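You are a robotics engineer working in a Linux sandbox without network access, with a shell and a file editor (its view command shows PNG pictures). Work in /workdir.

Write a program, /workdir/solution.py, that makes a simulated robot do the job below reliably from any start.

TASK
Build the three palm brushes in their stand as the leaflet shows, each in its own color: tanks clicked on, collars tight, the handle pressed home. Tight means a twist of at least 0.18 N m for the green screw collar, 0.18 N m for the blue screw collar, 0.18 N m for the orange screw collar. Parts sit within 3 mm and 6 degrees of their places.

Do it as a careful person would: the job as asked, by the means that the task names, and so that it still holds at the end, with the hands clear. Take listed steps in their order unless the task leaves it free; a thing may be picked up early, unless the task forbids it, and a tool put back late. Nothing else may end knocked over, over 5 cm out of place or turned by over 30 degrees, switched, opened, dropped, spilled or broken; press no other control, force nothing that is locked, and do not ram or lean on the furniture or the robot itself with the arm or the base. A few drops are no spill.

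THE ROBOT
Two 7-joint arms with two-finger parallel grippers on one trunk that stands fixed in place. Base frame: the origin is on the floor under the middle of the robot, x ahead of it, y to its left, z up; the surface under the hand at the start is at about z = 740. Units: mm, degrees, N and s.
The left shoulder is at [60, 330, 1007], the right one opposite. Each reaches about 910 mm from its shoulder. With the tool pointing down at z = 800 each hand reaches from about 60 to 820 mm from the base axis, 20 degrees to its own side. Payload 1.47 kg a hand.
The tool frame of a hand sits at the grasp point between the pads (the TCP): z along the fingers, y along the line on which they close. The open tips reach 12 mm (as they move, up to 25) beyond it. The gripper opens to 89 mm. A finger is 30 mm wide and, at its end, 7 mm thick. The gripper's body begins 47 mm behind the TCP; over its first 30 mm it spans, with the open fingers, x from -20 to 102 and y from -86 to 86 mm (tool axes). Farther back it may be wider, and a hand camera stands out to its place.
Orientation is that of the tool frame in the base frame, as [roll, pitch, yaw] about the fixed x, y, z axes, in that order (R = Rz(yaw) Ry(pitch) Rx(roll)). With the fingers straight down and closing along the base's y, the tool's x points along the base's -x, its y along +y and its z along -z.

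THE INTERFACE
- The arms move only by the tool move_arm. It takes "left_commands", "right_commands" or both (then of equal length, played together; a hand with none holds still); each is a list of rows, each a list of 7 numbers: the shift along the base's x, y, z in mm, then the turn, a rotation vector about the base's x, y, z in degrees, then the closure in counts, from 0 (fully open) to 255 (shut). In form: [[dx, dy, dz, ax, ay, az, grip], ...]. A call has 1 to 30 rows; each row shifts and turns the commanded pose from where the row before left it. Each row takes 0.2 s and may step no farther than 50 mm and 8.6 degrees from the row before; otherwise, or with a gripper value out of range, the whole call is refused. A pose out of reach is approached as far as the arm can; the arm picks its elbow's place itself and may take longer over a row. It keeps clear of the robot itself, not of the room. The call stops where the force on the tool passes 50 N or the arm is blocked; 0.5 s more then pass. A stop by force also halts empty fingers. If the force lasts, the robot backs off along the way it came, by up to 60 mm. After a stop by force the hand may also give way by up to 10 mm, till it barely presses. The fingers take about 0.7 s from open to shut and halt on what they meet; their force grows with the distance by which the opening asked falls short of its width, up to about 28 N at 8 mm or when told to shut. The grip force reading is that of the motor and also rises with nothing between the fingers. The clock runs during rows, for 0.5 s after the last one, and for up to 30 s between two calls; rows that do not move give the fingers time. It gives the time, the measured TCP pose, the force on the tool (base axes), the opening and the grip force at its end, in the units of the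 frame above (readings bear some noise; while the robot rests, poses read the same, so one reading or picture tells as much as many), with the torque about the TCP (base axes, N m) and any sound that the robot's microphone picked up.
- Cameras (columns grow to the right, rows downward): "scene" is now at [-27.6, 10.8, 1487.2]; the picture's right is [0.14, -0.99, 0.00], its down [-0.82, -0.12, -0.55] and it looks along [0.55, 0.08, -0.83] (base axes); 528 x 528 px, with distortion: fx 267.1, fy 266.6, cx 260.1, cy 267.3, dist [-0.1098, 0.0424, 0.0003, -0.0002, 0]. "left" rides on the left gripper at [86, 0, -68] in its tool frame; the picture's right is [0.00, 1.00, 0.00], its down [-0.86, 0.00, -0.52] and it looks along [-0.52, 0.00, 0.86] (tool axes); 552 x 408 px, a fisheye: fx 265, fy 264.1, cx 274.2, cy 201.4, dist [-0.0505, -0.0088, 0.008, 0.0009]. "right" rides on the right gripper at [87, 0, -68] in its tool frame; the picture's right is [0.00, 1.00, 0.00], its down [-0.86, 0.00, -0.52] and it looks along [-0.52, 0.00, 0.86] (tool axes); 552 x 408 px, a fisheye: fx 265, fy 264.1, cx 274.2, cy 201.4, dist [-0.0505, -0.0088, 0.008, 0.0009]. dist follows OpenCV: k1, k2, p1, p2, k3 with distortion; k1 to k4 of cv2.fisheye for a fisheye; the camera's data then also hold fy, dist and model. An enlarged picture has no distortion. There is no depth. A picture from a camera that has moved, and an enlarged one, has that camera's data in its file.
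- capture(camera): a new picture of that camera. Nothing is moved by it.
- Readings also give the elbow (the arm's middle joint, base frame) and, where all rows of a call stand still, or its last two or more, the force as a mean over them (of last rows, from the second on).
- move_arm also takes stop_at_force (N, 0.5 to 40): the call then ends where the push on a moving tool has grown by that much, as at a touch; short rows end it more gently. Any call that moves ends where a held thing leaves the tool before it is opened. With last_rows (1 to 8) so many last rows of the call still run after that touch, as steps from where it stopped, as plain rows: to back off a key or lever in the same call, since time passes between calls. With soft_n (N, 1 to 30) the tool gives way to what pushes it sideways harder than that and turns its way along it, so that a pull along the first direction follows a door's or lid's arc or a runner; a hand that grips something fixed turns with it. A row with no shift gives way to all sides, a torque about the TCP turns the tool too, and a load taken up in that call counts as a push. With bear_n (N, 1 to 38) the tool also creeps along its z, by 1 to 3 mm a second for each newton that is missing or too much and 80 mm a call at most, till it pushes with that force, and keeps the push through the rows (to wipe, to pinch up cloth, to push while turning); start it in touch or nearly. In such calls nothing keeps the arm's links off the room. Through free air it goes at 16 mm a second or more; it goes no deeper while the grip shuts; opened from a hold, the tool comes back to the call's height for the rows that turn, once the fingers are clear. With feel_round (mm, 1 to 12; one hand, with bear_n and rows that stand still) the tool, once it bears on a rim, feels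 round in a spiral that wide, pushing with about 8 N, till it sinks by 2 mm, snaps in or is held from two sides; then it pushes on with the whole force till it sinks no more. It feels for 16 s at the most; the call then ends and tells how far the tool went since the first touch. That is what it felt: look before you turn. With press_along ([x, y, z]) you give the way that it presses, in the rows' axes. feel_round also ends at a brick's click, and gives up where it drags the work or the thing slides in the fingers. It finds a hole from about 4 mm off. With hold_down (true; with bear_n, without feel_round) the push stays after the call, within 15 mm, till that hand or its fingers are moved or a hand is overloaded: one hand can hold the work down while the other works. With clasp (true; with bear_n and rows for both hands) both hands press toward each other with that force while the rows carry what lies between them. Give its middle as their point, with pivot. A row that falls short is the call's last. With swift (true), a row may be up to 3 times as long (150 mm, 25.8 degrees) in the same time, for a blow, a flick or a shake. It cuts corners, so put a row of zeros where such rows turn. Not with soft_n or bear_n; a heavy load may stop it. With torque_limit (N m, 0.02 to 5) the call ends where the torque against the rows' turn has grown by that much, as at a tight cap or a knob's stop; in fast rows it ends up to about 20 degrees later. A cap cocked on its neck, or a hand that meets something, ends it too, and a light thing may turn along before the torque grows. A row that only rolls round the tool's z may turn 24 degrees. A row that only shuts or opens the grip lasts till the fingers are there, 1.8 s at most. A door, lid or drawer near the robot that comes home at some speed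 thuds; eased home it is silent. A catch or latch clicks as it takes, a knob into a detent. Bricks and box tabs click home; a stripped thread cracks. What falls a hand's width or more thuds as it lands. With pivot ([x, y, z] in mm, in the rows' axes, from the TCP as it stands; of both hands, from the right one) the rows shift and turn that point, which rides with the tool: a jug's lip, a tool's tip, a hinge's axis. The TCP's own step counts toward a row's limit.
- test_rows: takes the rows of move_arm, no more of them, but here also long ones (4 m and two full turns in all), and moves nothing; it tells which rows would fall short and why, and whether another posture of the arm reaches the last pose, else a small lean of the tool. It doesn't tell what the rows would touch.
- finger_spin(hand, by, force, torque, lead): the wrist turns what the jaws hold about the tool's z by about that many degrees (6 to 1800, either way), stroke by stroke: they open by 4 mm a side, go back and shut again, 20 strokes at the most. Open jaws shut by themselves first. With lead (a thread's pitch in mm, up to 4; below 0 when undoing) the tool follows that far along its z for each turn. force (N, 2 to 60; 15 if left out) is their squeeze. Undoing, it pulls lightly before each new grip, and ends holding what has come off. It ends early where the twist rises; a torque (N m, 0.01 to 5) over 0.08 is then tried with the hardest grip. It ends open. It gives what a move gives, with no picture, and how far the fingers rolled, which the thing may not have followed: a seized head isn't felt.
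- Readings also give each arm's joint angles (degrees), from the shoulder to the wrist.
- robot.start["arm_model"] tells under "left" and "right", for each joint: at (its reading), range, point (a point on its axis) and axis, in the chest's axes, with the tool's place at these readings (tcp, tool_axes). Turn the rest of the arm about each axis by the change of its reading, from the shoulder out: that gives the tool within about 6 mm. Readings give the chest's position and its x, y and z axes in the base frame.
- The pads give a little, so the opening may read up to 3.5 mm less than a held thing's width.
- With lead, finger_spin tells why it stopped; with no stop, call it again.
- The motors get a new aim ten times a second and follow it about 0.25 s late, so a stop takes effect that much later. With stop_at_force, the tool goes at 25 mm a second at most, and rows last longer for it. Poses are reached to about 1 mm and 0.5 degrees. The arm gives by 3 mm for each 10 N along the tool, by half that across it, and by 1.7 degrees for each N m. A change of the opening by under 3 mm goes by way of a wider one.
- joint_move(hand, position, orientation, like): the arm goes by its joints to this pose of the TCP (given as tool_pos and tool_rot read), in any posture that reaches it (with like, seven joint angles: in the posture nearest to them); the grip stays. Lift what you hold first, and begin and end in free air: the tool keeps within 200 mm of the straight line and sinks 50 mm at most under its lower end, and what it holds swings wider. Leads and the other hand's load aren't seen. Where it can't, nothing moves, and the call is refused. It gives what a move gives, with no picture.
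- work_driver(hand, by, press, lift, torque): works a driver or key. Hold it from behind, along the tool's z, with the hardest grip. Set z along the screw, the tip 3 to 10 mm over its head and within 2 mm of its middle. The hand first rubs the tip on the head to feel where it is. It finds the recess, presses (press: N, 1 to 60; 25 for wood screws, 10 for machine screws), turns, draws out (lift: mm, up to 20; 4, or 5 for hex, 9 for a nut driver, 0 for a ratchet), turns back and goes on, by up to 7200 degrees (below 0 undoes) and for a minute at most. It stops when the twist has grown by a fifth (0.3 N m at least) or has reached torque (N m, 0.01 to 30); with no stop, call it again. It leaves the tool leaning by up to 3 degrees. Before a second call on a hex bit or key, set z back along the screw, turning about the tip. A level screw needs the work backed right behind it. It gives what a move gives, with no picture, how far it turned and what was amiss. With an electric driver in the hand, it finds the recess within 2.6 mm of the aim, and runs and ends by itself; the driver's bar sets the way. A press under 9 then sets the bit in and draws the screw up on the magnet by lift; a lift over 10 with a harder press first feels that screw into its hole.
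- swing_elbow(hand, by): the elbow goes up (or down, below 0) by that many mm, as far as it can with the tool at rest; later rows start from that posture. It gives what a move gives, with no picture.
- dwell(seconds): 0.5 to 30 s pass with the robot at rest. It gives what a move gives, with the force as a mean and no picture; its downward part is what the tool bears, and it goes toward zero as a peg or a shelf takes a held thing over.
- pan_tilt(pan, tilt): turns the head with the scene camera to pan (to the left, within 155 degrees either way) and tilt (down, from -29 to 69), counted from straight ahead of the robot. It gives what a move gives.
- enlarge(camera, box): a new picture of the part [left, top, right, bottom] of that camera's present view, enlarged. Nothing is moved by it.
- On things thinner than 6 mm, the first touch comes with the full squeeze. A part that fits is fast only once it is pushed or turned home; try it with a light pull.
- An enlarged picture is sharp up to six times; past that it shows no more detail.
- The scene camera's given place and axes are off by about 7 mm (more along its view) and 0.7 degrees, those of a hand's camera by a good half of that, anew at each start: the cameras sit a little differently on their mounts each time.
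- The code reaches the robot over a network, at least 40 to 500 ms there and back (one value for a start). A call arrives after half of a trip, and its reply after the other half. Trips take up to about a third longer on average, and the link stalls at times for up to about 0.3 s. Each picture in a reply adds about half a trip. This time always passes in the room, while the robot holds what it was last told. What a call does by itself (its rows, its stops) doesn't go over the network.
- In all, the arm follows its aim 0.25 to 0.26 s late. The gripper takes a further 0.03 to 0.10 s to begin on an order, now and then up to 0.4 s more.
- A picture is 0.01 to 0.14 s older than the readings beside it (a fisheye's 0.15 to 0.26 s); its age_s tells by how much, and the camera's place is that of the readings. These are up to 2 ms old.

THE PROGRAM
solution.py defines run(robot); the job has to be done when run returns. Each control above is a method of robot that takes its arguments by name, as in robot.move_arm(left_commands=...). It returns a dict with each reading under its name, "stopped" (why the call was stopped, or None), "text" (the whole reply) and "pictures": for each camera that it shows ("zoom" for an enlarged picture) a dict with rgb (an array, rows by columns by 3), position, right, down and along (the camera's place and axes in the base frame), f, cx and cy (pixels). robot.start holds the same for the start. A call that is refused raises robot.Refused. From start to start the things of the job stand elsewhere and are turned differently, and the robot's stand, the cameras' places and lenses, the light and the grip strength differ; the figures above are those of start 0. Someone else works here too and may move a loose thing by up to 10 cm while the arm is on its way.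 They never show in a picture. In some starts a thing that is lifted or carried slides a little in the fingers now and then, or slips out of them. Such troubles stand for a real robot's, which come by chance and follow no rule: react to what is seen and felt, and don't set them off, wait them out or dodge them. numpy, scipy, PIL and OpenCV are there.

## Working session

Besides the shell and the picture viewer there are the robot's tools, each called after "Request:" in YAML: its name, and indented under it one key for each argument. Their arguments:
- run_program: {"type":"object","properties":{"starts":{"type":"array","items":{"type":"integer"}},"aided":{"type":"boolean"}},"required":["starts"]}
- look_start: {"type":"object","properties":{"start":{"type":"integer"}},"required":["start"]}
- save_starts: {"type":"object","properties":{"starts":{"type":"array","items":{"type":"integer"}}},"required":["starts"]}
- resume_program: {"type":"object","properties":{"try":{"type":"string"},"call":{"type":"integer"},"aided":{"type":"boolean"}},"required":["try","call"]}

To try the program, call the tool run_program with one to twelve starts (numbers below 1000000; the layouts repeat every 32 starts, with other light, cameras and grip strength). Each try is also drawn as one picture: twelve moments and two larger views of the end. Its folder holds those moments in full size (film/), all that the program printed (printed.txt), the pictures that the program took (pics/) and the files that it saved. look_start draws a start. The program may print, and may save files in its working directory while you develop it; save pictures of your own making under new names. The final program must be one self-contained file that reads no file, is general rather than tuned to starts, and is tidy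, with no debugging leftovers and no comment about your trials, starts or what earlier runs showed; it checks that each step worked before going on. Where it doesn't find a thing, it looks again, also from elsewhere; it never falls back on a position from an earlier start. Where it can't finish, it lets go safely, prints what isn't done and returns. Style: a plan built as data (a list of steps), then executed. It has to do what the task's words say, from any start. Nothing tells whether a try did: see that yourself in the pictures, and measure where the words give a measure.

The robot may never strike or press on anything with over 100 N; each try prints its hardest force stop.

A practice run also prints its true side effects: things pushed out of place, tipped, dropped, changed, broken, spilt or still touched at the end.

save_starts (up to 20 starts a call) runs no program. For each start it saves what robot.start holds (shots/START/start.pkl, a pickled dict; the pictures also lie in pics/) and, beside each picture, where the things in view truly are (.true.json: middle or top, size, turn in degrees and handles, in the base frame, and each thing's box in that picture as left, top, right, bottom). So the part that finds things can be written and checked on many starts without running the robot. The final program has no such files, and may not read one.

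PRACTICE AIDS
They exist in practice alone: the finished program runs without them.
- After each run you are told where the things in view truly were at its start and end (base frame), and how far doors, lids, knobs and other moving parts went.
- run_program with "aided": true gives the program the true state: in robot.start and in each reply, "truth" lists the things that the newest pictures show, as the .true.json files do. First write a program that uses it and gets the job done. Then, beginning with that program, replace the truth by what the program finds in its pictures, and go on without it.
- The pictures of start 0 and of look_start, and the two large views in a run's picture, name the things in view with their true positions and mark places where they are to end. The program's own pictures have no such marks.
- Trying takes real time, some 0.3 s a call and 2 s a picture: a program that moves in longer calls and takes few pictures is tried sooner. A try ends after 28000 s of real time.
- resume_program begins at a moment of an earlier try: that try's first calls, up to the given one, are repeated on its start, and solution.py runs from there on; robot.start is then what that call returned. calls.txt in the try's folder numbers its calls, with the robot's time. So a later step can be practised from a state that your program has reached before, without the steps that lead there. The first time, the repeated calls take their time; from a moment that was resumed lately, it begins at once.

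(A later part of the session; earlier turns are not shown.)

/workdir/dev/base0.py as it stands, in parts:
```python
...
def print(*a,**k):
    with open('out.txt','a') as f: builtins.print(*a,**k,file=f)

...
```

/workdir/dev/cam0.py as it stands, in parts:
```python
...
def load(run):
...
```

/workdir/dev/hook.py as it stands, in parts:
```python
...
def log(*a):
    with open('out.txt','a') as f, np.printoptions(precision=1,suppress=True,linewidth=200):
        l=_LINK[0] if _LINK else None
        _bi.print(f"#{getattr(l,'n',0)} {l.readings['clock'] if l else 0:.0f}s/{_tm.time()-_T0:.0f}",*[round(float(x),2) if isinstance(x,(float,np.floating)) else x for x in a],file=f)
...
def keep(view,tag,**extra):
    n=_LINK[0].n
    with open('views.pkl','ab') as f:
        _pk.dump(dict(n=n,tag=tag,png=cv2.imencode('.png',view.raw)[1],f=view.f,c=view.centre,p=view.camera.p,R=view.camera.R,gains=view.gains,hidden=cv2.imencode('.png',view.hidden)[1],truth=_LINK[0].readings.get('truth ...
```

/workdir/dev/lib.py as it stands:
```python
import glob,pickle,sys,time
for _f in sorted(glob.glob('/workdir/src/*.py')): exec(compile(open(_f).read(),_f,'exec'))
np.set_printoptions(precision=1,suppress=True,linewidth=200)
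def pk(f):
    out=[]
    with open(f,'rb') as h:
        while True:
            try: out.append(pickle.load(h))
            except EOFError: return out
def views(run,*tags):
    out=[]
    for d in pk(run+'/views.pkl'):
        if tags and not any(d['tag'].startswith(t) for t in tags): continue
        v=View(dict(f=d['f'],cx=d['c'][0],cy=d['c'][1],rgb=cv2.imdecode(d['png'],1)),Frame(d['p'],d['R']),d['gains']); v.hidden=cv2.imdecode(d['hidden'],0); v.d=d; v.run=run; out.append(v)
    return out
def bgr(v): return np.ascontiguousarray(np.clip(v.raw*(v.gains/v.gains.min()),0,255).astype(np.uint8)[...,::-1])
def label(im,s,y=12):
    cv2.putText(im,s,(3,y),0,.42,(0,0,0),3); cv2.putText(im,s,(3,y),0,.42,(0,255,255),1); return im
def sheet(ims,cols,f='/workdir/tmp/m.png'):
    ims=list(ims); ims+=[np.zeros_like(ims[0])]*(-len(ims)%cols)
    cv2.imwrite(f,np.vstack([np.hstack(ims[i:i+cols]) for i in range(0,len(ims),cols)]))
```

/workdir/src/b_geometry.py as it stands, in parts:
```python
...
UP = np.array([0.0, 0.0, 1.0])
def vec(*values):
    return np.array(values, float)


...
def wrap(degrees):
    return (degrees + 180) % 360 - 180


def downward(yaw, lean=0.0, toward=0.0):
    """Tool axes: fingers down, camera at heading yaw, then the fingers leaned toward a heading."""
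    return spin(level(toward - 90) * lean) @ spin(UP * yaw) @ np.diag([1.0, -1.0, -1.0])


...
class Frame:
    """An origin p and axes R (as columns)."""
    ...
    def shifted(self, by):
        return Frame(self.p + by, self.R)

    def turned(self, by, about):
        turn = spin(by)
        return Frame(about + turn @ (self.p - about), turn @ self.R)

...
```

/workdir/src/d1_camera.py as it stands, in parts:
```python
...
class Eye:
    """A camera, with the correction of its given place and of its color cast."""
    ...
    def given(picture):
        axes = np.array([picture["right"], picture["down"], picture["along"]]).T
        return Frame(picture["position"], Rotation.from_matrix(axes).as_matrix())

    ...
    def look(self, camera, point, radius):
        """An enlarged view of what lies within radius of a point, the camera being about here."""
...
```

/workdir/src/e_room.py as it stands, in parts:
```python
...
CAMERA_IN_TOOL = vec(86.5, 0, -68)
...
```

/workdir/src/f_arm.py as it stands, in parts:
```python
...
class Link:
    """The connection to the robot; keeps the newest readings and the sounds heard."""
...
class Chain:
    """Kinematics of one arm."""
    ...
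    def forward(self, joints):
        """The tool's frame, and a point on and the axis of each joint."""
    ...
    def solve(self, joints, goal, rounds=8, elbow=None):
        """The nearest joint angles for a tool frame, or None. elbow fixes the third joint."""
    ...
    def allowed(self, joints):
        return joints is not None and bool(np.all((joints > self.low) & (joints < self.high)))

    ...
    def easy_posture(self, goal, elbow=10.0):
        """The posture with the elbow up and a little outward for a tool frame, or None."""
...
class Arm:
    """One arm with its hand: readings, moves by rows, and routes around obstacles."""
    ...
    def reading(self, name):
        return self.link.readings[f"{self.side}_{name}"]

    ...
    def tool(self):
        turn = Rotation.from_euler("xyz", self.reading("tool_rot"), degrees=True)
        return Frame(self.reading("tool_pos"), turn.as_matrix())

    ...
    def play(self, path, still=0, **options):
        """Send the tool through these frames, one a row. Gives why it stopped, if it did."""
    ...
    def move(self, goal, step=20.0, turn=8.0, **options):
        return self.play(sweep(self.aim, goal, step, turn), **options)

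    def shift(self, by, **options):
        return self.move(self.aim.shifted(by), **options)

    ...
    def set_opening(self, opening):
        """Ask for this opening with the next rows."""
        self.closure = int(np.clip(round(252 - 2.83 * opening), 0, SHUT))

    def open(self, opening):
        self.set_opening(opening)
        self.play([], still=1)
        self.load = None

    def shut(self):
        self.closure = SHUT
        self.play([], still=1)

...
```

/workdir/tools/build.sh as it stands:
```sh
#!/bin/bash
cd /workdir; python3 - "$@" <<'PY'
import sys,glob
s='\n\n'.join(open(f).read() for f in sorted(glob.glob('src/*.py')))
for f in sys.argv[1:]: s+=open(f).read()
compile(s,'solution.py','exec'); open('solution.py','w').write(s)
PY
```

```bash
cd /workdir && cat > dev/t.py <<'E'
exec(open('/workdir/dev/lib.py').read())
ims=[]
for r in ('3','8','11'):
    vs=views('runs/015_start'+r,'scene')
    ims+=[label(bgr(v),r+' '+v.d['tag']) for v in (vs[1],vs[0],vs[2])]
sheet(ims,3)
ims=[]
for r in ('3','8','11'):
    for v in views('runs/015_start'+r,'over'):
        t=v.d['thing']; ims.append(cv2.resize(label(bgr(v),f"{r} {t['name']} {t['tilt']}"),None,fx=.55,fy=.55,interpolation=cv2.INTER_AREA))
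print(len(ims))
sheet(ims,6,'/workdir/tmp/m2.png')
E
python3 dev/t.py
```

```text
21
```

View /workdir/tmp/m.png

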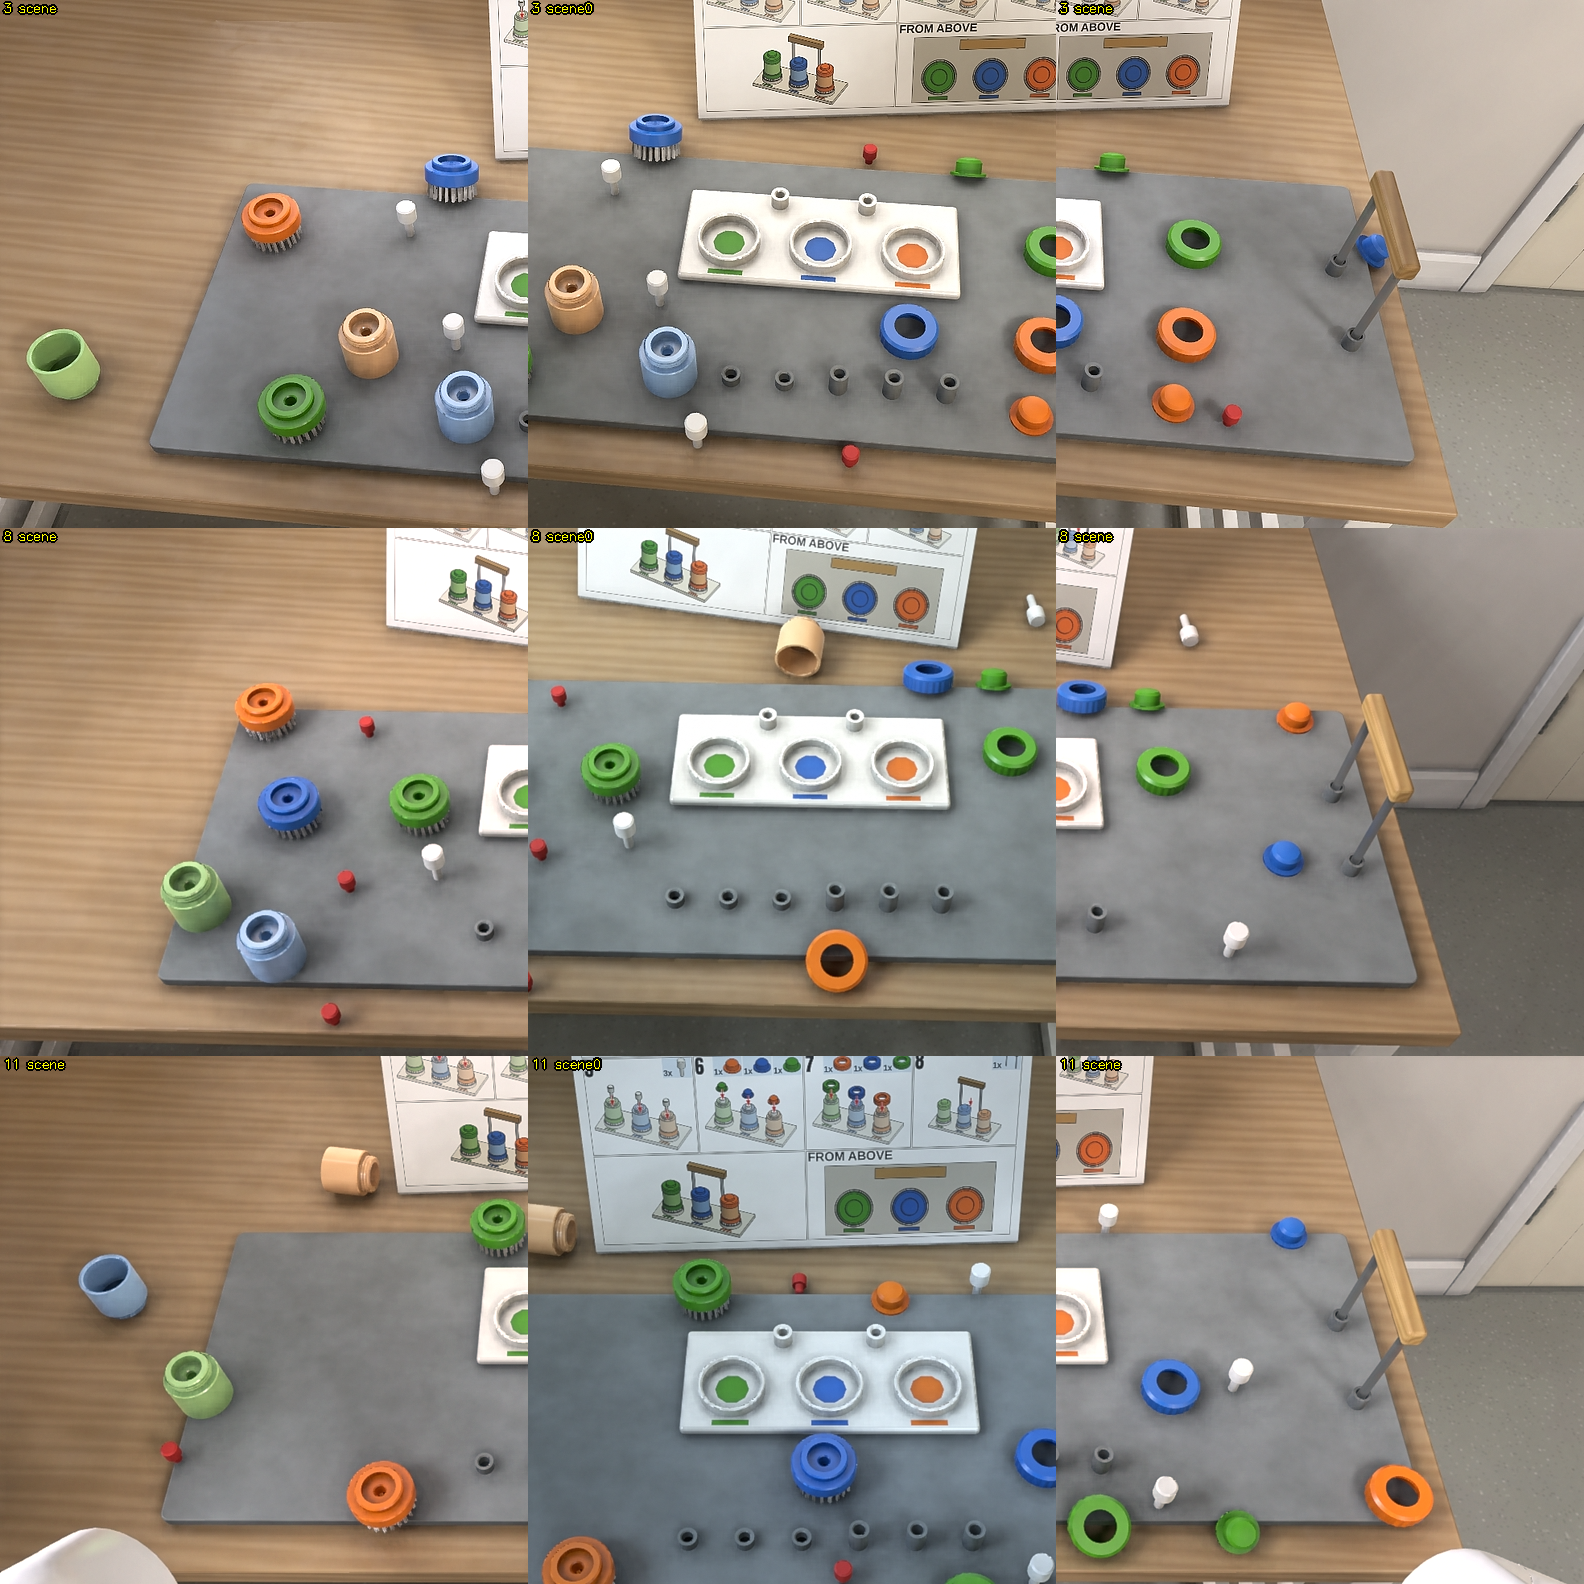

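View /workdir/tmp/m2.png

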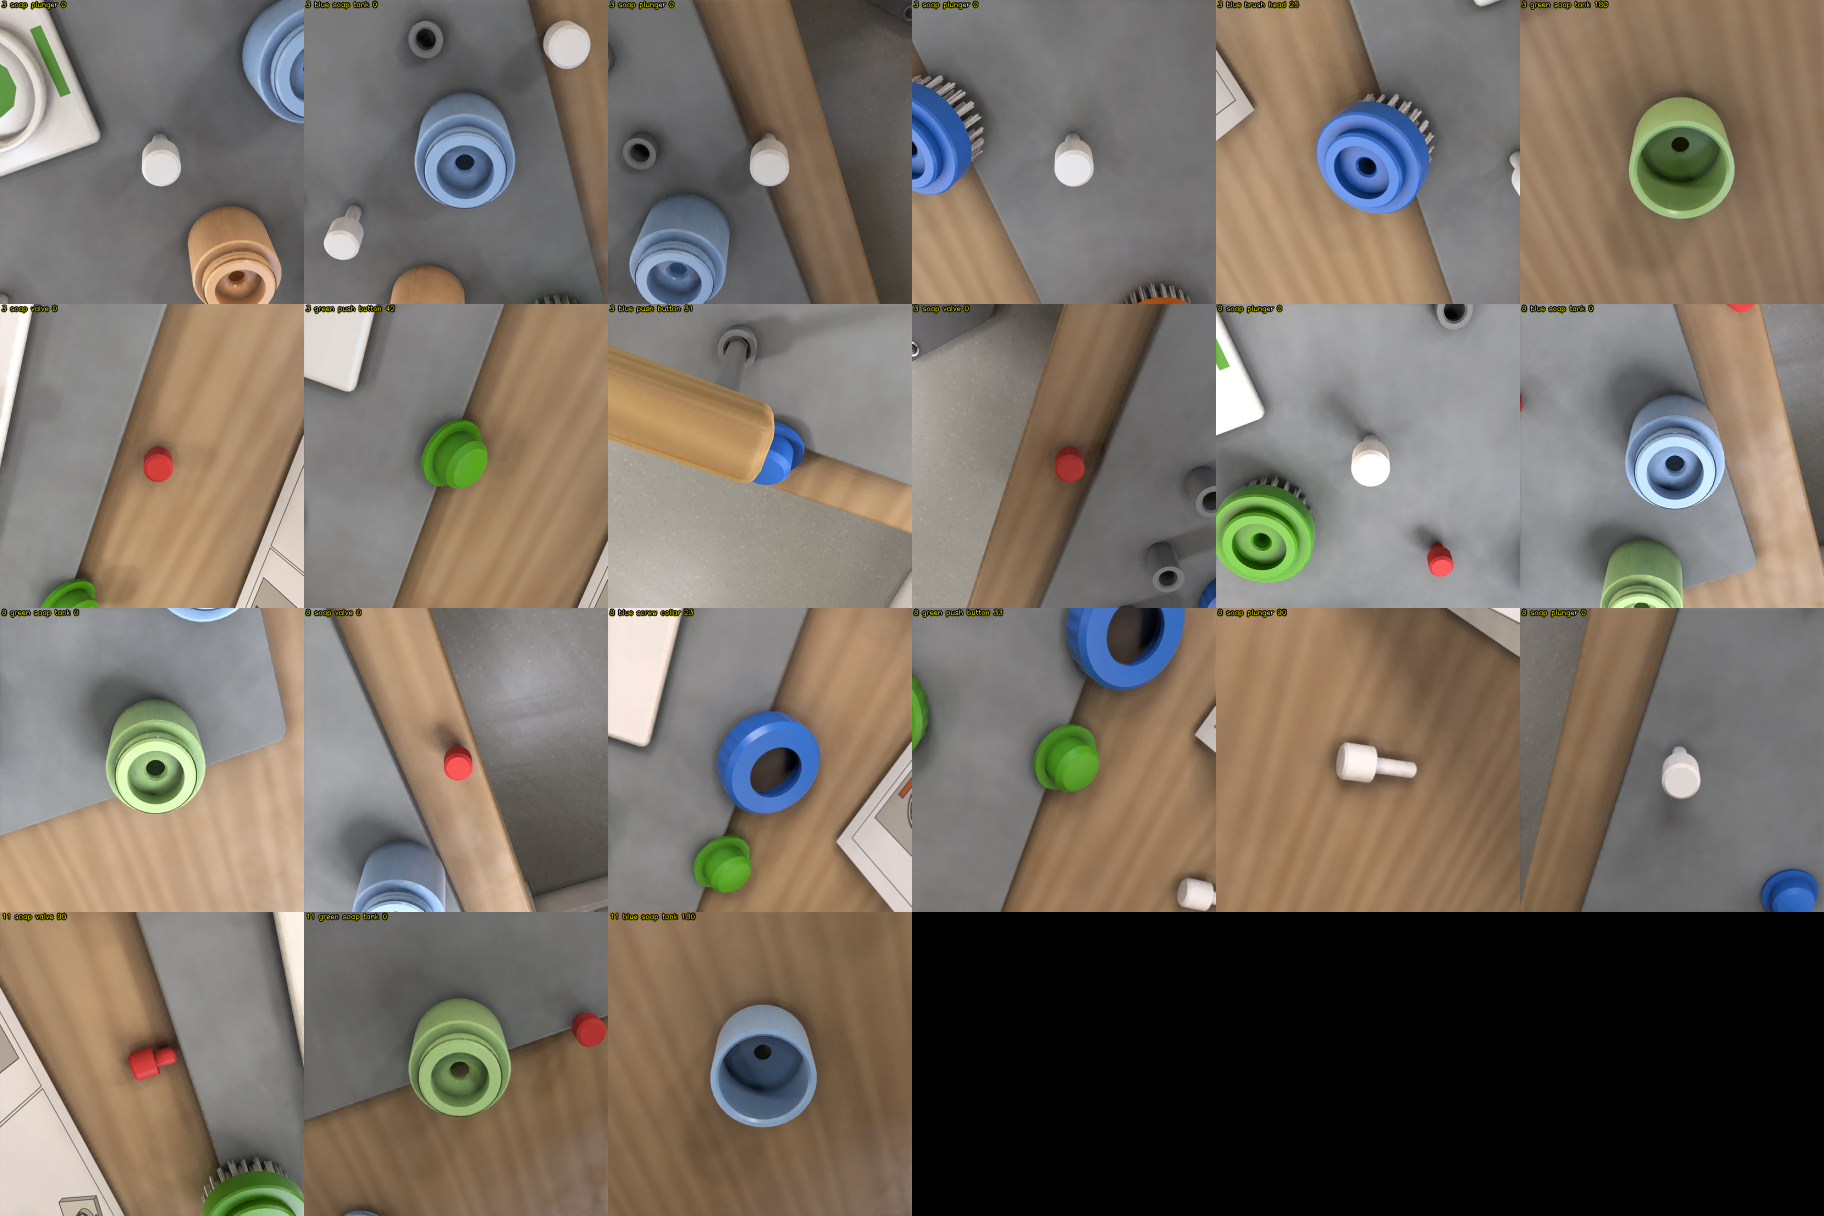

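```bash
cd /workdir && cat > dev/t.py <<'E'
exec(open('/workdir/dev/lib.py').read())
st=pickle.load(open('shots/0/start.pkl','rb'))
print(st.keys()); m=st['arm_model']['left']; print(m)
print(st['arm_model']['right']['range'])
chest=Frame(st["chest position"], np.array(st["chest axes"]).T)
C={s:Chain(st['arm_model'][s],chest) for s in('left','right')}
rng=np.random.default_rng(0)
for P in ([458,-50],[458,100],[608,0]):
  for side in C:
    c=C[side]; sg=1 if side=='left' else -1
    for h in (-15*sg,):
      for lean in (70,):
        R=downward(h,lean,h); g=Frame(vec(*P,811)-15*R[:,2],R)
        sols=[]
        for el in (-60,-30,0,30,60):
          ss=[]
          for k in range(25):
            q=rng.uniform(np.maximum(c.low,-170),np.minimum(c.high,170)); q[0]=rng.uniform(-90,90); q[1]=rng.uniform(-30,60)
            q=c.solve(q,g,60,el)
            if q is None: continue
            q=wrap(q)
            if q[3]>0 and abs(q[0])<150 and not any(norm(q-s)<5 for s in ss): ss.append(q)
          for q in ss: print(P,side,h,lean,q,c.allowed(q),c.forward(q)[1][[3,5]].ravel())
E
python3 dev/t.py
```

```text
dict_keys(['stopped', 'text', 'clock', 'left_tool_pos', 'left_tool_rot', 'left_contact_force', 'left_ft_torque', 'left_gripper_width', 'left_gripper_force', 'left_joint angles', 'left_elbow', 'right_tool_pos', 'right_tool_rot', 'right_contact_force', 'right_ft_torque', 'right_gripper_width', 'right_gripper_force', 'right_joint angles', 'right_elbow', 'chest position', 'chest axes', 'head pan, tilt', 'pictures', 'arm_model'])
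{'at': [-67.32, -18.14, 44.19, 117.89, 12.94, 75.7, 152.17], 'range': [[-175.0, 175.0], [-116.0, 118.0], [-175.0, 175.0], [-3.0, 181.0], [-175.0, 175.0], [-95.0, 178.0], [-175.0, 175.0]], 'point': [[60.0, 330.0, 0.0], [60.0, 330.0, 0.0], [24.8, 245.8, 278.4], [72.4, 264.7, 290.2], [390.5, 413.0, 278.7], [390.5, 413.0, 278.7], [457.7, 448.5, 181.7]], 'axis': [[0.0, 0.0, -1.0], [-0.9226, 0.3857, 0.0], [0.1201, 0.2873, -0.9503], [-0.4061, 0.8877, 0.2171], [-0.8569, -0.4524, 0.2471], [-0.4669, 0.8843, 0.0001], [0.0001, 0.0, 1.0]], 'slides': [False, False, False, False, False, False, False], 'tcp': [457.6, 448.5, 31.9], 'tool_axes': [[-1.0, -0.0001, 0.0001], [-0.0001, 1.0, 0.0], [-0.0001, 0.0, -1.0]]}
[[-175.0, 175.0], [-116.0, 118.0], [-175.0, 175.0], [-3.0, 181.0], [-175.0, 175.0], [-95.0, 178.0], [-175.0, 175.0]]
[458, -50] left -15 70 [ 116.5   43.8  -60.   131.6 -127.1   27.8 -173. ] False [   1.7  111.2 1200.2  242.9   -2.   971.4]
[458, -50] left -15 70 [124.8  74.7 -60.  142.8  26.2 -31.3  64.5] True [ -67.9   66.3 1059.1  227.3   82.9  869.7]
[458, -50] left -15 70 [  87.4   25.6  -30.   135.1 -127.1   46.   169.9] False [  93.7  163.5 1251.4  248.5   20.   970.8]
[458, -50] left -15 70 [ 96.7  52.3 -30.  134.8  53.2 -51.8  17.1] True [  55.6   69.1 1150.2  202.1   41.7  832.2]
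[458, -50] left -15 70 [-143.  -162.6  -30.   126.7  -42.   -89.1 -146.4] False [149.  230.1 741.  230.3 -32.  960. ]
[458, -50] left -15 70 [  57.6   21.9    0.   136.6 -129.3   55.1  162.5] True [ 144.6  196.5 1259.2  250.3   29.8  968.8]
[458, -50] left -15 70 [ 66.7  46.9   0.  131.   52.3 -68.8  -1.7] True [ 159.   100.5 1168.6  194.5   18.3  829.1]
[458, -50] left -15 70 [-116.  -164.8    0.   127.7  -45.5  -84.3 -152.7] False [115.8 215.5 737.8 233.6 -25.9 964. ]
[458, -50] left -15 70 [  27.6   24.9   30.   137.9 -132.1   63.8  155.4] True [ 193.7  230.4 1253.6  251.4   38.2  965.4]
[458, -50] left -15 70 [ 37.6  53.9  30.  127.6  45.2 -84.6 -19.5] True [ 252.7  148.4 1143.   190.1   -4.5  833.1]
[458, -50] left -15 70 [-87.6 163.9  30.  139.8 137.9  75.4  43.1] False [ 87.9 366.6 712.8 215.5  68.8 848.3]
[458, -50] left -15 70 [  -3.3   41.5   60.   140.3 -140.3   79.   141.6] True [ 276.   296.8 1209.   252.2   54.1  956.4]
[458, -50] left -15 70 [-52.6 148.6  60.  141.7 146.9  87.1  55.9] False [175.2 405.7 743.  222.3  78.2 860.6]
[458, -50] left -15 70 [  12.6   78.4   60.   123.    26.4 -102.5  -49.7] False [ 335.3  221.7 1040.   189.1  -37.9  854.2]
[458, -50] left -15 70 [ -63.1 -154.1   60.   130.7  -51.8  -70.4 -168.4] False [ 31.9 174.2 754.8 240.9  -7.7 970.6]
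[458, -50] right 15 70 [ 112.3   29.1  -60.   148.5 -142.    42.1 -169.1] False [  39.2 -159.8 1250.2  241.3  -93.2  970.8]
[458, -50] right 15 70 [120.5  77.1 -60.  157.2  16.3 -49.2  76.1] True [ -48.7  -55.7 1046.5  233.4 -186.6  883.4]
[458, -50] right 15 70 [ 87.7  49.6 -30.  151.8  37.3 -66.4  30. ] True [  96.5  -78.8 1162.4  208.4 -156.2  838.6]
[458, -50] right 15 70 [  79.4   15.3  -30.   150.8 -141.7   52.8  176.1] False [ 108.  -215.4 1277.4  246.8 -112.   971.8]
[458, -50] right 15 70 [ 55.2  44.    0.  148.5  38.1 -79.8   8.2] True [ 197.7 -131.7 1181.   198.3 -130.8  829.8]
[458, -50] right 15 70 [  48.1   12.9    0.   151.7 -142.3   57.4  170. ] False [ 137.7 -243.2 1280.8  248.2 -119.9  971.1]
[458, -50] right 15 70 [ 23.6  51.4  30.  145.4  33.  -92.6 -13.4] False [ 285.3 -203.2 1154.3  191.3 -103.3  831. ]
[458, -50] right 15 70 [  16.8   14.8   30.   152.5 -143.6   61.8  164.5] True [ 166.  -270.6 1278.7  249.8 -126.9  969.4]
[458, -50] right 15 70 [ -16.4   25.9   60.   154.1 -147.2   70.4  153.2] True [ 218.4 -329.2 1258.9  251.5 -140.9  964.3]
[458, -50] right 15 70 [  -6.1   80.6   60.   141.3   15.  -107.3  -53.1] False [ 356.5 -316.  1029.   189.5  -59.   857.7]
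[458, -50] right 15 70 [ -66.5 -177.2   60.   147.6  -37.1  -83.8 -162.9] False [  85.5 -274.7  715.5  238.5  -85.7  968.9]
[458, -50] right 15 70 [-61.6 112.5  60.  157.4 165.2  87.5  78.3] False [ 224.  -537.7  870.6  234.6 -187.   886.1]
[458, 100] left -15 70 [116.2  82.5 -60.  162.4  12.6 -59.8  82.7] False [ -28.8   46.1 1019.3  236.5  237.5  891.6]
[458, 100] left -15 70 [ 106.4   20.7  -60.   156.2 -149.8   49.5 -170.5] False [  67.5  194.2 1271.7  241.8  144.9  970.9]
[458, 100] left -15 70 [148.9 103.5 -60.  149.4 169.4  26.  -50.9] False [-155.3  146.9  913.2  189.2  111.   855.4]
[458, 100] left -15 70 [  72.8   10.6  -30.   157.6 -150.3   56.   178. ] False [ 114.3  243.5 1286.5  246.1  159.8  972. ]
[458, 100] left -15 70 [ 79.9  50.4 -30.  157.7  29.6 -75.6  33.6] True [ 130.4   83.9 1158.9  210.3  209.9  841. ]
[458, 100] left -15 70 [ 46.6  44.5   0.  154.9  29.5 -86.7  10. ] True [ 227.   153.5 1178.9  199.   183.1  830.1]
[458, 100] left -15 70 [  41.3    9.     0.   158.1 -150.8   58.6  173.4] False [ 133.5  265.5 1288.1  247.5  165.5  971.4]
[458, 100] left -15 70 [   9.7   10.3   30.   158.7 -151.6   61.1  168.9] False [ 151.2  287.7 1287.1  248.8  171.2  970.6]
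[458, 100] left -15 70 [ 14.   52.1  30.  152.2  24.4 -97.1 -14.1] False [ 305.   241.7 1151.2  191.2  152.4  831.2]
[458, 100] left -15 70 [ -23.7   18.1   60.   159.7 -154.    66.   159.9] True [ 184.7  334.9 1277.2  250.5  182.8  967.6]
[458, 100] left -15 70 [ -17.9   83.9   60.   149.1    6.8 -107.7  -59.7] False [ 353.9  377.3 1012.2  190.7  103.7  864.4]
[458, 100] left -15 70 [-70.8  99.3  60.  162.5 169.1  79.9  85.9] False [196.8 584.1 933.8 238.1 237.5 895.4]
[458, 100] right 15 70 [125.1  76.3 -60.  133.5  33.9 -23.2  57.1] True [ -70.3  -66.  1050.9  223.2  -29.   861.7]
[458, 100] right 15 70 [ 116.1   49.7  -60.   123.1 -117.3   22.2 -179.7] False [  -4.8  -94.1 1176.5  245.4   43.4  972.1]
[458, 100] right 15 70 [-147.1  174.   -30.   130.4  130.7   70.1   38.5] False [  58.1 -300.1  710.8  212.8  -14.7  844.7]
[458, 100] right 15 70 [  89.6   31.1  -30.   126.5 -119.9   42.8  165.3] True [  87.6 -140.1 1234.4  249.7   24.2  969.7]
[458, 100] right 15 70 [ 98.9  55.6 -30.  123.7  62.7 -46.    7.5] True [  44.7  -61.8 1135.1  198.    19.9  829.8]
[458, 100] right 15 70 [  61.    26.9    0.   128.2 -123.5   54.2  158.1] True [ 146.8 -173.3 1244.6  250.9   14.6  966.7]
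[458, 100] right 15 70 [ 70.4  50.2   0.  119.9  58.8 -64.6  -9. ] True [ 146.9  -86.3 1154.1  192.4   41.2  830. ]
[458, 100] right 15 70 [-116.1  174.7    0.   130.8  131.9   72.3   40.1] False [  71.1 -307.4  710.3  213.3  -16.4  846. ]
[458, 100] right 15 70 [  32.1   30.3   30.   129.7 -128.    65.   150.8] True [ 204.6 -208.3 1236.9  251.7    5.9  962.6]
[458, 100] right 15 70 [ 43.2  56.9  30.  116.4  49.7 -81.5 -25. ] True [ 239.  -125.8 1128.8  189.    61.3  835.8]
[458, 100] right 15 70 [-85.1 173.8  30.  131.1 133.3  74.4  41.9] False [  85.  -314.3  710.7  214.7  -17.9  847.4]
[458, 100] right 15 70 [ -87.  -155.2   30.   117.7  -53.6  -75.5 -155.8] False [  77.7 -164.6  760.1  235.2   72.5  965.7]
[458, 100] right 15 70 [   3.    48.5   60.   132.2 -138.9   82.2  136.6] True [ 294.  -272.2 1181.5  252.1   -9.3  952.5]
[458, 100] right 15 70 [ 20.9  79.1  60.  111.9  29.9 -99.1 -51.3] False [ 317.2 -183.1 1036.8  189.3   89.4  855.9]
[458, 100] right 15 70 [-52.9 168.5  60.  131.7 136.5  79.1  45.8] False [ 115.8 -328.6  714.5  217.   -21.1  850.7]
[608, 0] left -15 70 [  94.7   57.8  -60.   115.  -160.6   23.9 -141.1] True [  83.7   65.2 1141.   377.5   12.4  956. ]
[608, 0] left -15 70 [ 91.5  74.2 -60.  127.7   9.7 -45.   62.7] True [  98.1   39.8 1061.5  376.2  132.1  867.9]
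[608, 0] left -15 70 [ 68.9  54.8 -30.  124.1  26.6 -53.1  20.5] True [ 180.1   91.6 1138.8  353.7   95.7  833.6]
[608, 0] left -15 70 [  66.    35.   -30.   119.3 -150.6   36.5 -178.9] False [ 167.5  153.1 1220.9  395.1   55.6  971.9]
[608, 0] left -15 70 [  36.8   30.2    0.   121.3 -150.    44.2  165.3] True [ 214.4  214.5 1233.7  399.6   75.8  969.5]
[608, 0] left -15 70 [ 43.1  50.    0.  121.   30.1 -62.   -4.8] True [ 248.4  153.5 1155.2  343.7   64.2  829.3]
[608, 0] left -15 70 [   7.4   34.1   30.   123.1 -151.5   51.7  151.3] True [ 256.8  277.9 1224.1  401.8   93.   963.1]
[608, 0] left -15 70 [ 17.7  56.1  30.  118.   27.9 -71.3 -27.9] True [ 307.9  223.1 1132.4  339.    35.3  837.3]
[608, 0] left -15 70 [ -3.8  77.1  60.  114.8  18.3 -81.6 -58.6] True [ 353.9  303.8 1046.6  340.2    4.8  862.9]
[608, 0] left -15 70 [ -22.2   54.5   60.   125.8 -158.1   63.4  127.9] True [ 312.2  383.7 1155.7  401.1  117.7  944.3]
[608, 0] left -15 70 [ -90.8 -144.1   60.   120.7  -30.1  -62.8  169.9] False [108.3 137.5 785.  398.5  70.  970.8]
[608, 0] right 15 70 [  94.7   57.7  -60.   115.  -160.6   23.8 -141.2] True [  83.7  -65.3 1141.1  377.6  -12.3  956.3]
[608, 0] right 15 70 [ 91.5  74.3 -60.  127.7   9.7 -45.   62.8] True [  97.9  -39.8 1061.1  376.1 -132.1  867.7]
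[608, 0] right 15 70 [  66.    35.   -30.   119.3 -150.6   36.5 -178.9] False [ 167.4 -153.1 1220.9  395.1  -55.6  972. ]
[608, 0] right 15 70 [ 68.9  54.8 -30.  124.2  26.6 -53.1  20.5] True [ 180.   -91.7 1138.9  353.7  -95.8  833.6]
[608, 0] right 15 70 [ 43.1  49.9   0.  121.   30.1 -62.1  -4.8] True [ 248.3 -153.6 1155.3  343.7  -64.3  829.4]
[608, 0] right 15 70 [  36.8   30.2    0.   121.3 -150.    44.2  165.3] True [ 214.3 -214.5 1233.8  399.7  -75.8  969.7]
[608, 0] right 15 70 [ 17.8  56.1  30.  118.   27.9 -71.3 -27.9] True [ 307.8 -223.1 1132.5  339.   -35.3  837.4]
[608, 0] right 15 70 [   7.4   34.    30.   123.2 -151.5   51.6  151.4] True [ 256.2 -277.9 1224.6  401.5  -93.1  963.7]
[608, 0] right 15 70 [-111.6  178.4   30.   124.5  154.2   57.8   23.6] False [  98.2 -305.   712.8  355.2  -99.3  835.1]
[608, 0] right 15 70 [-113.2 -154.9   30.   118.5  -28.6  -69.6 -173.2] False [ 149.3 -188.3  760.8  393.   -48.4  971.5]
[608, 0] right 15 70 [ -3.7  77.   60.  114.8  18.3 -81.5 -58.5] True [ 353.8 -303.6 1047.   340.4   -4.6  863.2]
[608, 0] right 15 70 [ -22.1   54.5   60.   125.7 -158.1   63.4  127.9] True [ 312.2 -383.6 1155.7  401.3 -117.5  944.5]
[608, 0] right 15 70 [-81.2 177.2  60.  124.6 154.6  58.5  25. ] False [ 103.  -311.4  713.   355.9 -100.8  835.8]
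```

```bash
cd /workdir && cat > dev/tight1.py <<'E'
CAMERA_AXES=np.array([[0,1,0],[-.856,0,-.517],[-.517,0,.856]]).T
def run(robot):
    st=_pk.load(open('/workdir/shots/0/start.pkl','rb'))
    print(list(robot.start.keys()), list(robot.start.get('pictures',{})))
    for k in('arm_model',): robot.start.setdefault(k,st[k])
    robot.start['pictures']=st['pictures']
    link=Link(robot); L,R=Arm(link,'left'),Arm(link,'right')
    R.closure=255
    P=R.tool.p.copy(); log('start',P,R.tool.yaw,R.opening,R.force,L.tool.p,L.joints)
    R.open(64); R.shift(UP*6)
    head=Eye(link,'scene',st['pictures']['scene']); cam=head.given(head.lens)
    Rh=downward(-5,70,-5); hold=Frame(vec(P[0],P[1],811)-12*Rh[:,2],Rh)
    pre=hold.shifted(-70*Rh[:,2]+UP*90)
    q=L.chain.solve(vec(45,45,0,130,30,-65,0),pre,40,0.); log('like',q)
    rot=Rotation.from_matrix(Rh).as_euler('xyz',degrees=True)
    r=link('joint_move',hand='left',position=pre.p.tolist(),orientation=rot.tolist(),like=q.tolist()); log(r['text'][:300]); L.aim=L.tool
    log('jm',L.tool.p-pre.p,L.joints)
    L.set_opening(66)
    L.move(hold.shifted(-50*Rh[:,2]),step=30); L.move(hold,step=10,still=2); log('hold',L.tool.p-hold.p,L.joints,L.force)
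    keep(L.eye.look(L.tool@Frame(CAMERA_IN_TOOL,CAMERA_AXES),vec(P[0],P[1],820),60),'hold')
    L.shut(); L.play([],still=2); log('shut',L.opening,L.force,L.reading('ft_torque'))
    R.move(Frame(P+UP*3,downward(35)),still=1); R.shut(); R.play([],still=2); log('top',R.tool.p,R.opening,R.force,R.reading('ft_torque'),L.force,L.reading('ft_torque'))
    keep(head.look(cam,vec(P[0]-60,P[1],850),200),'scene')
    for i in range(16):
        s=R.play([R.aim.turned(-UP*2*k,R.aim.p) for k in(1,2)],still=2)
        log('turn',R.tool.yaw,R.reading('ft_torque'),L.reading('ft_torque'),R.force,L.force,L.opening,R.opening)
        if abs(R.reading('ft_torque')[2])>0.33: break
    R.open(64); R.play([],still=2); log('open',L.reading('ft_torque'))
    R.move(Frame(P+UP*3,downward(35)),still=1); R.shut()
    s=R.play([R.aim.turned(-UP*2*k,R.aim.p) for k in range(1,25)],torque_limit=0.28); log('lim',s,R.tool.yaw,R.reading('ft_torque'),L.reading('ft_torque'))
    R.play([],still=3); log('lim2',R.tool.yaw,R.reading('ft_torque'),L.reading('ft_torque'))
    R.open(64); R.shift(UP*120,step=40)
    L.open(66); keep(L.eye.look(L.tool@Frame(CAMERA_IN_TOOL,CAMERA_AXES),vec(P[0],P[1],820),60),'hold')
    L.move(hold.shifted(-60*Rh[:,2]),still=2); keep(L.eye.look(L.tool@Frame(CAMERA_IN_TOOL,CAMERA_AXES),vec(P[0],P[1],820),60),'hold')
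    L.move(pre)
    g=Frame([400,330,1000],downward(0)); q=L.chain.easy_posture(g); log('easy',q)
    r=link('joint_move',hand='left',position=g.p.tolist(),orientation=Rotation.from_matrix(g.R).as_euler('xyz',degrees=True).tolist(),like=q.tolist()); log(r['text'][:200],L.joints)
    link('capture',camera='right')
E
tools/build.sh dev/hook.py dev/tight1.py
```

```text
(no output)
```

Request:
resume_program:
  try: "runs/013_start0"
  call: 228
  aided: true

```text
start 0: the program ran to its end; ended at 439 s after 28 calls; force stops 0; side effects: none; picture: runs/016_start0/film.png
truly, at the start (base frame, mm): green brush head middle [538.0, 224.0, 770.0], turned 96.0 degrees; soap valve middle [378.0, 51.0, 763.0], turned -29.0 degrees; soap plunger middle [434.0, -307.0, 772.0], turned 177.0 degrees; green push button middle [396.0, -193.0, 761.0], turned 85.0 degrees; blue brush head middle [603.0, 371.0, 770.0], turned 65.0 degrees; soap valve middle [664.0, 25.0, 763.0], turned 57.0 degrees; soap plunger middle [437.0, -243.0, 772.0], turned 21.0 degrees; blue push button middle [567.0, -236.0, 761.0], turned 171.0 degrees; orange brush head middle [428.0, 190.0, 770.0], turned 26.0 degrees; soap valve middle [417.0, -147.0, 763.0], turned -32.0 degrees; soap plunger middle [432.0, 3.0, 772.0], turned -56.0 degrees; orange push button middle [618.0, -347.0, 757.0], turned 52.0 degrees; green soap tank middle [387.0, 423.0, 776.0], turned 48.0 degrees; green screw collar middle [679.0, -128.0, 759.0], turned -55.0 degrees; blue soap tank middle [444.0, 498.0, 764.0], turned 130.0 degrees; blue screw collar middle [520.0, -150.0, 760.0], turned -90.0 degrees
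truly, at the end (base frame, mm): green brush head middle [560.0, 133.0, 780.0], turned 169.0 degrees; soap valve middle [378.0, 51.0, 763.0], turned -29.0 degrees; soap plunger middle [434.0, -307.0, 772.0], turned 177.0 degrees; green push button middle [560.0, 133.0, 850.0], turned 138.0 degrees; blue brush head middle [603.0, 371.0, 770.0], turned 65.0 degrees; soap valve middle [664.0, 25.0, 763.0], turned 57.0 degrees; blue push button middle [567.0, -236.0, 761.0], turned 171.0 degrees; orange brush head middle [428.0, 190.0, 770.0], turned 26.0 degrees; soap plunger middle [432.0, 3.0, 772.0], turned -56.0 degrees; orange push button middle [618.0, -348.0, 757.0], turned 53.0 degrees; green soap tank middle [560.0, 133.0, 817.0], turned 54.0 degrees; green screw collar middle [560.0, 133.0, 840.0], turned 77.0 degrees; blue soap tank middle [444.0, 498.0, 764.0], turned 130.0 degrees; blue screw collar middle [520.0, -150.0, 760.0], turned -90.0 degrees; orange soap tank middle [523.0, 314.0, 776.0], turned 136.0 degrees; orange screw collar middle [703.0, -206.0, 748.0], turned 173.0 degrees
['stopped', 'text', 'clock', 'left_tool_pos', 'left_tool_rot', 'left_contact_force', 'left_mean force', 'left_ft_torque', 'left_gripper_width', 'left_gripper_force', 'left_joint angles', 'left_elbow', 'right_tool_pos', 'right_tool_rot', 'right_contact_force', 'right_mean force', 'right_ft_torque', 'right_gripper_width', 'right_gripper_force', 'right_joint angles', 'right_elbow', 'chest position', 'chest axes', 'head pan, tilt', 'stops so far', 'truth', 'pictures', 'arm_model'] []
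```

```bash
cd /workdir && cat runs/016_start0/out.txt; cat > dev/t.py <<'E'
exec(open('/workdir/dev/lib.py').read())
sheet([cv2.resize(bgr(v),(500,500)) for v in views('runs/016_start0')],4)
E
python3 dev/t.py
```

```text
#0 0s/198 start [559.6 133.2 853.8] 30.2 50.6 [-3.4 -1.9 15.2] [449.3 249.2 998.7] [-118.7   21.3  136.3  126.7  -15.6   69.7   24.8]
#2 405s/204 like [ 46.2  15.5   0.  158.9  42.7 -65.8  -4. ]
#3 410s/212 clock: 409.5
left_tool_pos: [482.7, 139.8, 929.2]
left_tool_rot: [179.3, -69.9, -4.4]
left_contact_force: [-0.6, -0.3, 0.0]
left_ft_torque: [0.01, 0.0, -0.02]
left_gripper_width: 88.8
left_gripper_force: 0.0
left_joint angles: [44.4, 15.3, 1.8, 158.9, 42.7, -66.0, -4.3]
left_elbow: [151.0, 237.6, 12
#3 410s/212 jm [-0.1 -0.1  0.2] [ 44.4  15.3   1.8 158.9  42.7 -66.   -4.3]
#5 413s/217 hold [-0.1  1.1 -0.2] [ 39.2  45.5  -3.1 140.8  30.6 -74.6   5. ] [-2.4  2.  -0.5]
#7 415s/226    ! ['heard: pop']
#8 416s/231 shut 47.1 [-2.4  0.2  0.5] [-0.09, -0.11, 0.04]
#11 419s/248 top [560.6 131.3 857.1] 50.8 [ 0.7 -2.3  1.6] [-0.05, -0.16, -0.04] [-0.8  2.1  0.3] [-0.04, 0.12, 0.04]
#13 421s/259 turn 31.6 [0.03, 0.03, 0.34] [-0.22, -0.02, -0.28] [ 0.8 -4.2  1.6] [-1.1  5.1 -0.1] 47.1 50.3
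#15 424s/271 open [0.02, 0.02, -0.02]
#18 427s/289    ! ['stopped in row 3 (right hand): the torque grew by the amount asked; the commanded pose is now the measured one']
#18 427s/289 lim stopped in row 3 (right hand): the torque grew by the amount asked; the commanded pose is now the measured one 31.7 [0.04, 0.12, -0.21] [-0.08, -0.14, 0.22]
#19 428s/295 lim2 31.8 [-0.04, 0.07, -0.14] [0.08, -0.06, 0.14]
#26 436s/319 easy [-11.8 -27.   10.  136.7   4.8  70.   -4.5]
#27 439s/324 clock: 439.3
left_tool_pos: [399.4, 330.5, 1000.2]
left_tool_rot: [-180.0, -0.1, -0.2]
left_contact_force: [-0.5, -0.7, 0.1]
left_ft_torque: [-0.01, 0.02, 0.01]
left_gripper_width: 66.7
left_gripper_f [-11.3 -27.2   9.5 137.    4.7  69.9  -4.6]
```

View /workdir/tmp/m.png

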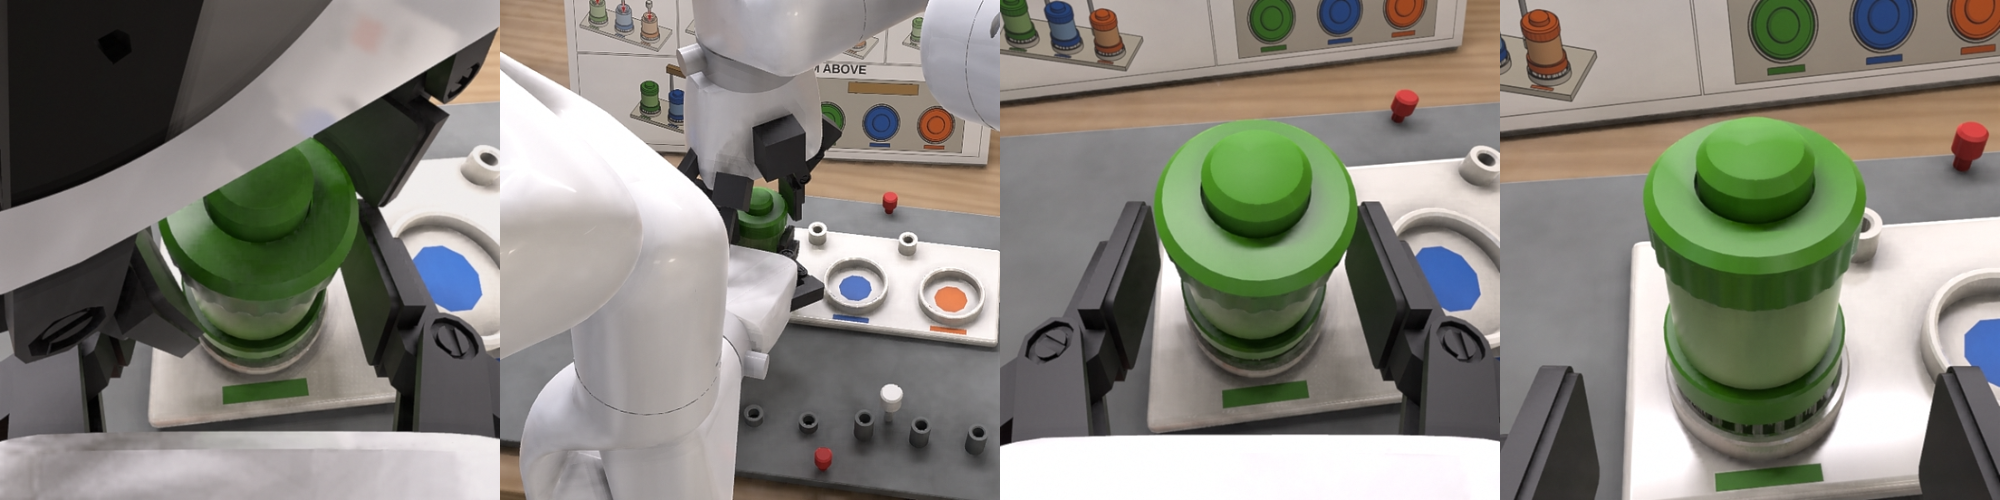

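```bash
cd /workdir && grep -l "pop" runs/*/*.txt; sed -n 226,245p runs/016_start0/calls.txt | cut -c1-150; cat > dev/tight2.py <<'E'
CAMERA_AXES=np.array([[0,1,0],[-.856,0,-.517],[-.517,0,.856]]).T
def run(robot):
    st=_pk.load(open('/workdir/shots/0/start.pkl','rb'))
    robot.start['pictures']=st['pictures']
    link=Link(robot); L,R=Arm(link,'left'),Arm(link,'right')
    R.set_opening(64); L.set_opening(66)
    def tr(): return [(t['name'].split()[-1],t['centre'],t['yaw'],t['tilt']) for t in link.readings['truth'] if 'green' in t['name'] and 'button' not in t['name']]
    def rep(s): log(s,'yaw',R.tool.yaw,'tq',R.reading('ft_torque')[2],L.reading('ft_torque'),'F',R.force,L.force,L.opening,L.tool.p,tr())
    P=vec(559.8,133.2,856.8)
    link('capture',camera='left')
    L.play([],still=1); rep('start')
    for w in (56,52,48,44,40):
        L.set_opening(w); L.play([],still=3); rep(f'w{w}')
    L.shut(); L.play([],still=2); rep('shut')
    for k in range(3):
        L.shift(-UP*1,still=2); rep('down')
    L.shift(UP*3,still=2); rep('back')
    for k in range(2):
        L.open(60); L.shut(); L.play([],still=2); rep('reshut')
    for k in range(2):
        L.shift(-UP*1,still=2); rep('down')
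    R.move(Frame(P,downward(35)),still=2); R.shut(); R.play([],still=2); rep('top')
    def turn(step,n,lim):
        for i in range(n):
            R.play([R.aim.turned(-UP*step,R.aim.p)],still=2); rep('turn')
            if R.reading('ft_torque')[2]>lim: break
    turn(.5,20,.25)
    turn(-1,12,9)
    turn(1.5,20,.35)
    turn(-1,12,9)
    turn(2,25,.9)
    turn(-1.5,14,9)
E
tools/build.sh dev/hook.py dev/tight2.py
```

```text
runs/010_start0/out.txt
runs/016_start0/out.txt
226 396.9 s move_arm
227 401.4 s move_arm
228 402.5 s dwell
229 403.9 s move_arm
230 404.6 s move_arm
231 409.5 s joint_move
232 410.9 s move_arm
233 413.0 s move_arm
234 413.1 s enlarge
235 414.8 s move_arm
236 415.8 s move_arm
237 416.8 s move_arm
238 418.4 s move_arm
239 419.4 s move_arm
240 419.4 s enlarge
241 420.9 s move_arm
242 422.6 s move_arm
243 423.6 s move_arm
244 424.6 s move_arm
245 426.2 s move_arm
```

Request:
resume_program:
  try: "runs/016_start0"
  call: 234
  aided: true

```text
start 0: the program ran to its end; ended at 518 s after 90 calls; force stops 0; side effects: brush head green is still touched; brush tank green is still touched; brush collar green is still touched; picture: runs/017_start0/film.png
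truly, at the start (base frame, mm): green brush head middle [538.0, 224.0, 770.0], turned 96.0 degrees; soap valve middle [378.0, 51.0, 763.0], turned -29.0 degrees; soap plunger middle [434.0, -307.0, 772.0], turned 177.0 degrees; green push button middle [396.0, -193.0, 761.0], turned 85.0 degrees; blue brush head middle [603.0, 371.0, 770.0], turned 65.0 degrees; soap valve middle [664.0, 25.0, 763.0], turned 57.0 degrees; soap plunger middle [437.0, -243.0, 772.0], turned 21.0 degrees; blue push button middle [567.0, -236.0, 761.0], turned 171.0 degrees; orange brush head middle [428.0, 190.0, 770.0], turned 26.0 degrees; soap valve middle [417.0, -147.0, 763.0], turned -32.0 degrees; soap plunger middle [432.0, 3.0, 772.0], turned -56.0 degrees; orange push button middle [618.0, -347.0, 757.0], turned 52.0 degrees; green soap tank middle [387.0, 423.0, 776.0], turned 48.0 degrees; green screw collar middle [679.0, -128.0, 759.0], turned -55.0 degrees; blue soap tank middle [444.0, 498.0, 764.0], turned 130.0 degrees; blue screw collar middle [520.0, -150.0, 760.0], turned -90.0 degrees
truly, at the end (base frame, mm): green brush head middle [559.0, 132.0, 780.0], turned 167.0 degrees; soap plunger middle [434.0, -307.0, 772.0], turned 177.0 degrees; green push button middle [560.0, 133.0, 851.0], turned 134.0 degrees; blue brush head middle [603.0, 371.0, 770.0], turned 65.0 degrees; soap valve middle [664.0, 25.0, 763.0], turned 57.0 degrees; blue push button middle [567.0, -236.0, 761.0], turned 171.0 degrees; orange brush head middle [428.0, 190.0, 770.0], turned 26.0 degrees; soap plunger middle [432.0, 3.0, 772.0], turned -56.0 degrees; orange push button middle [618.0, -348.0, 757.0], turned 54.0 degrees; green soap tank middle [559.0, 133.0, 818.0], turned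 50.0 degrees; green screw collar middle [560.0, 133.0, 841.0], turned 86.0 degrees; blue screw collar middle [520.0, -150.0, 760.0], turned -90.0 degrees; orange soap tank middle [523.0, 314.0, 776.0], turned 136.0 degrees; orange screw collar middle [703.0, -206.0, 748.0], turned 173.0 degrees; carrying handle middle [521.0, -299.0, 817.0], turned 0.0 degrees; brush stand middle [570.0, 46.0, 764.0], turned -90.0 degrees
```

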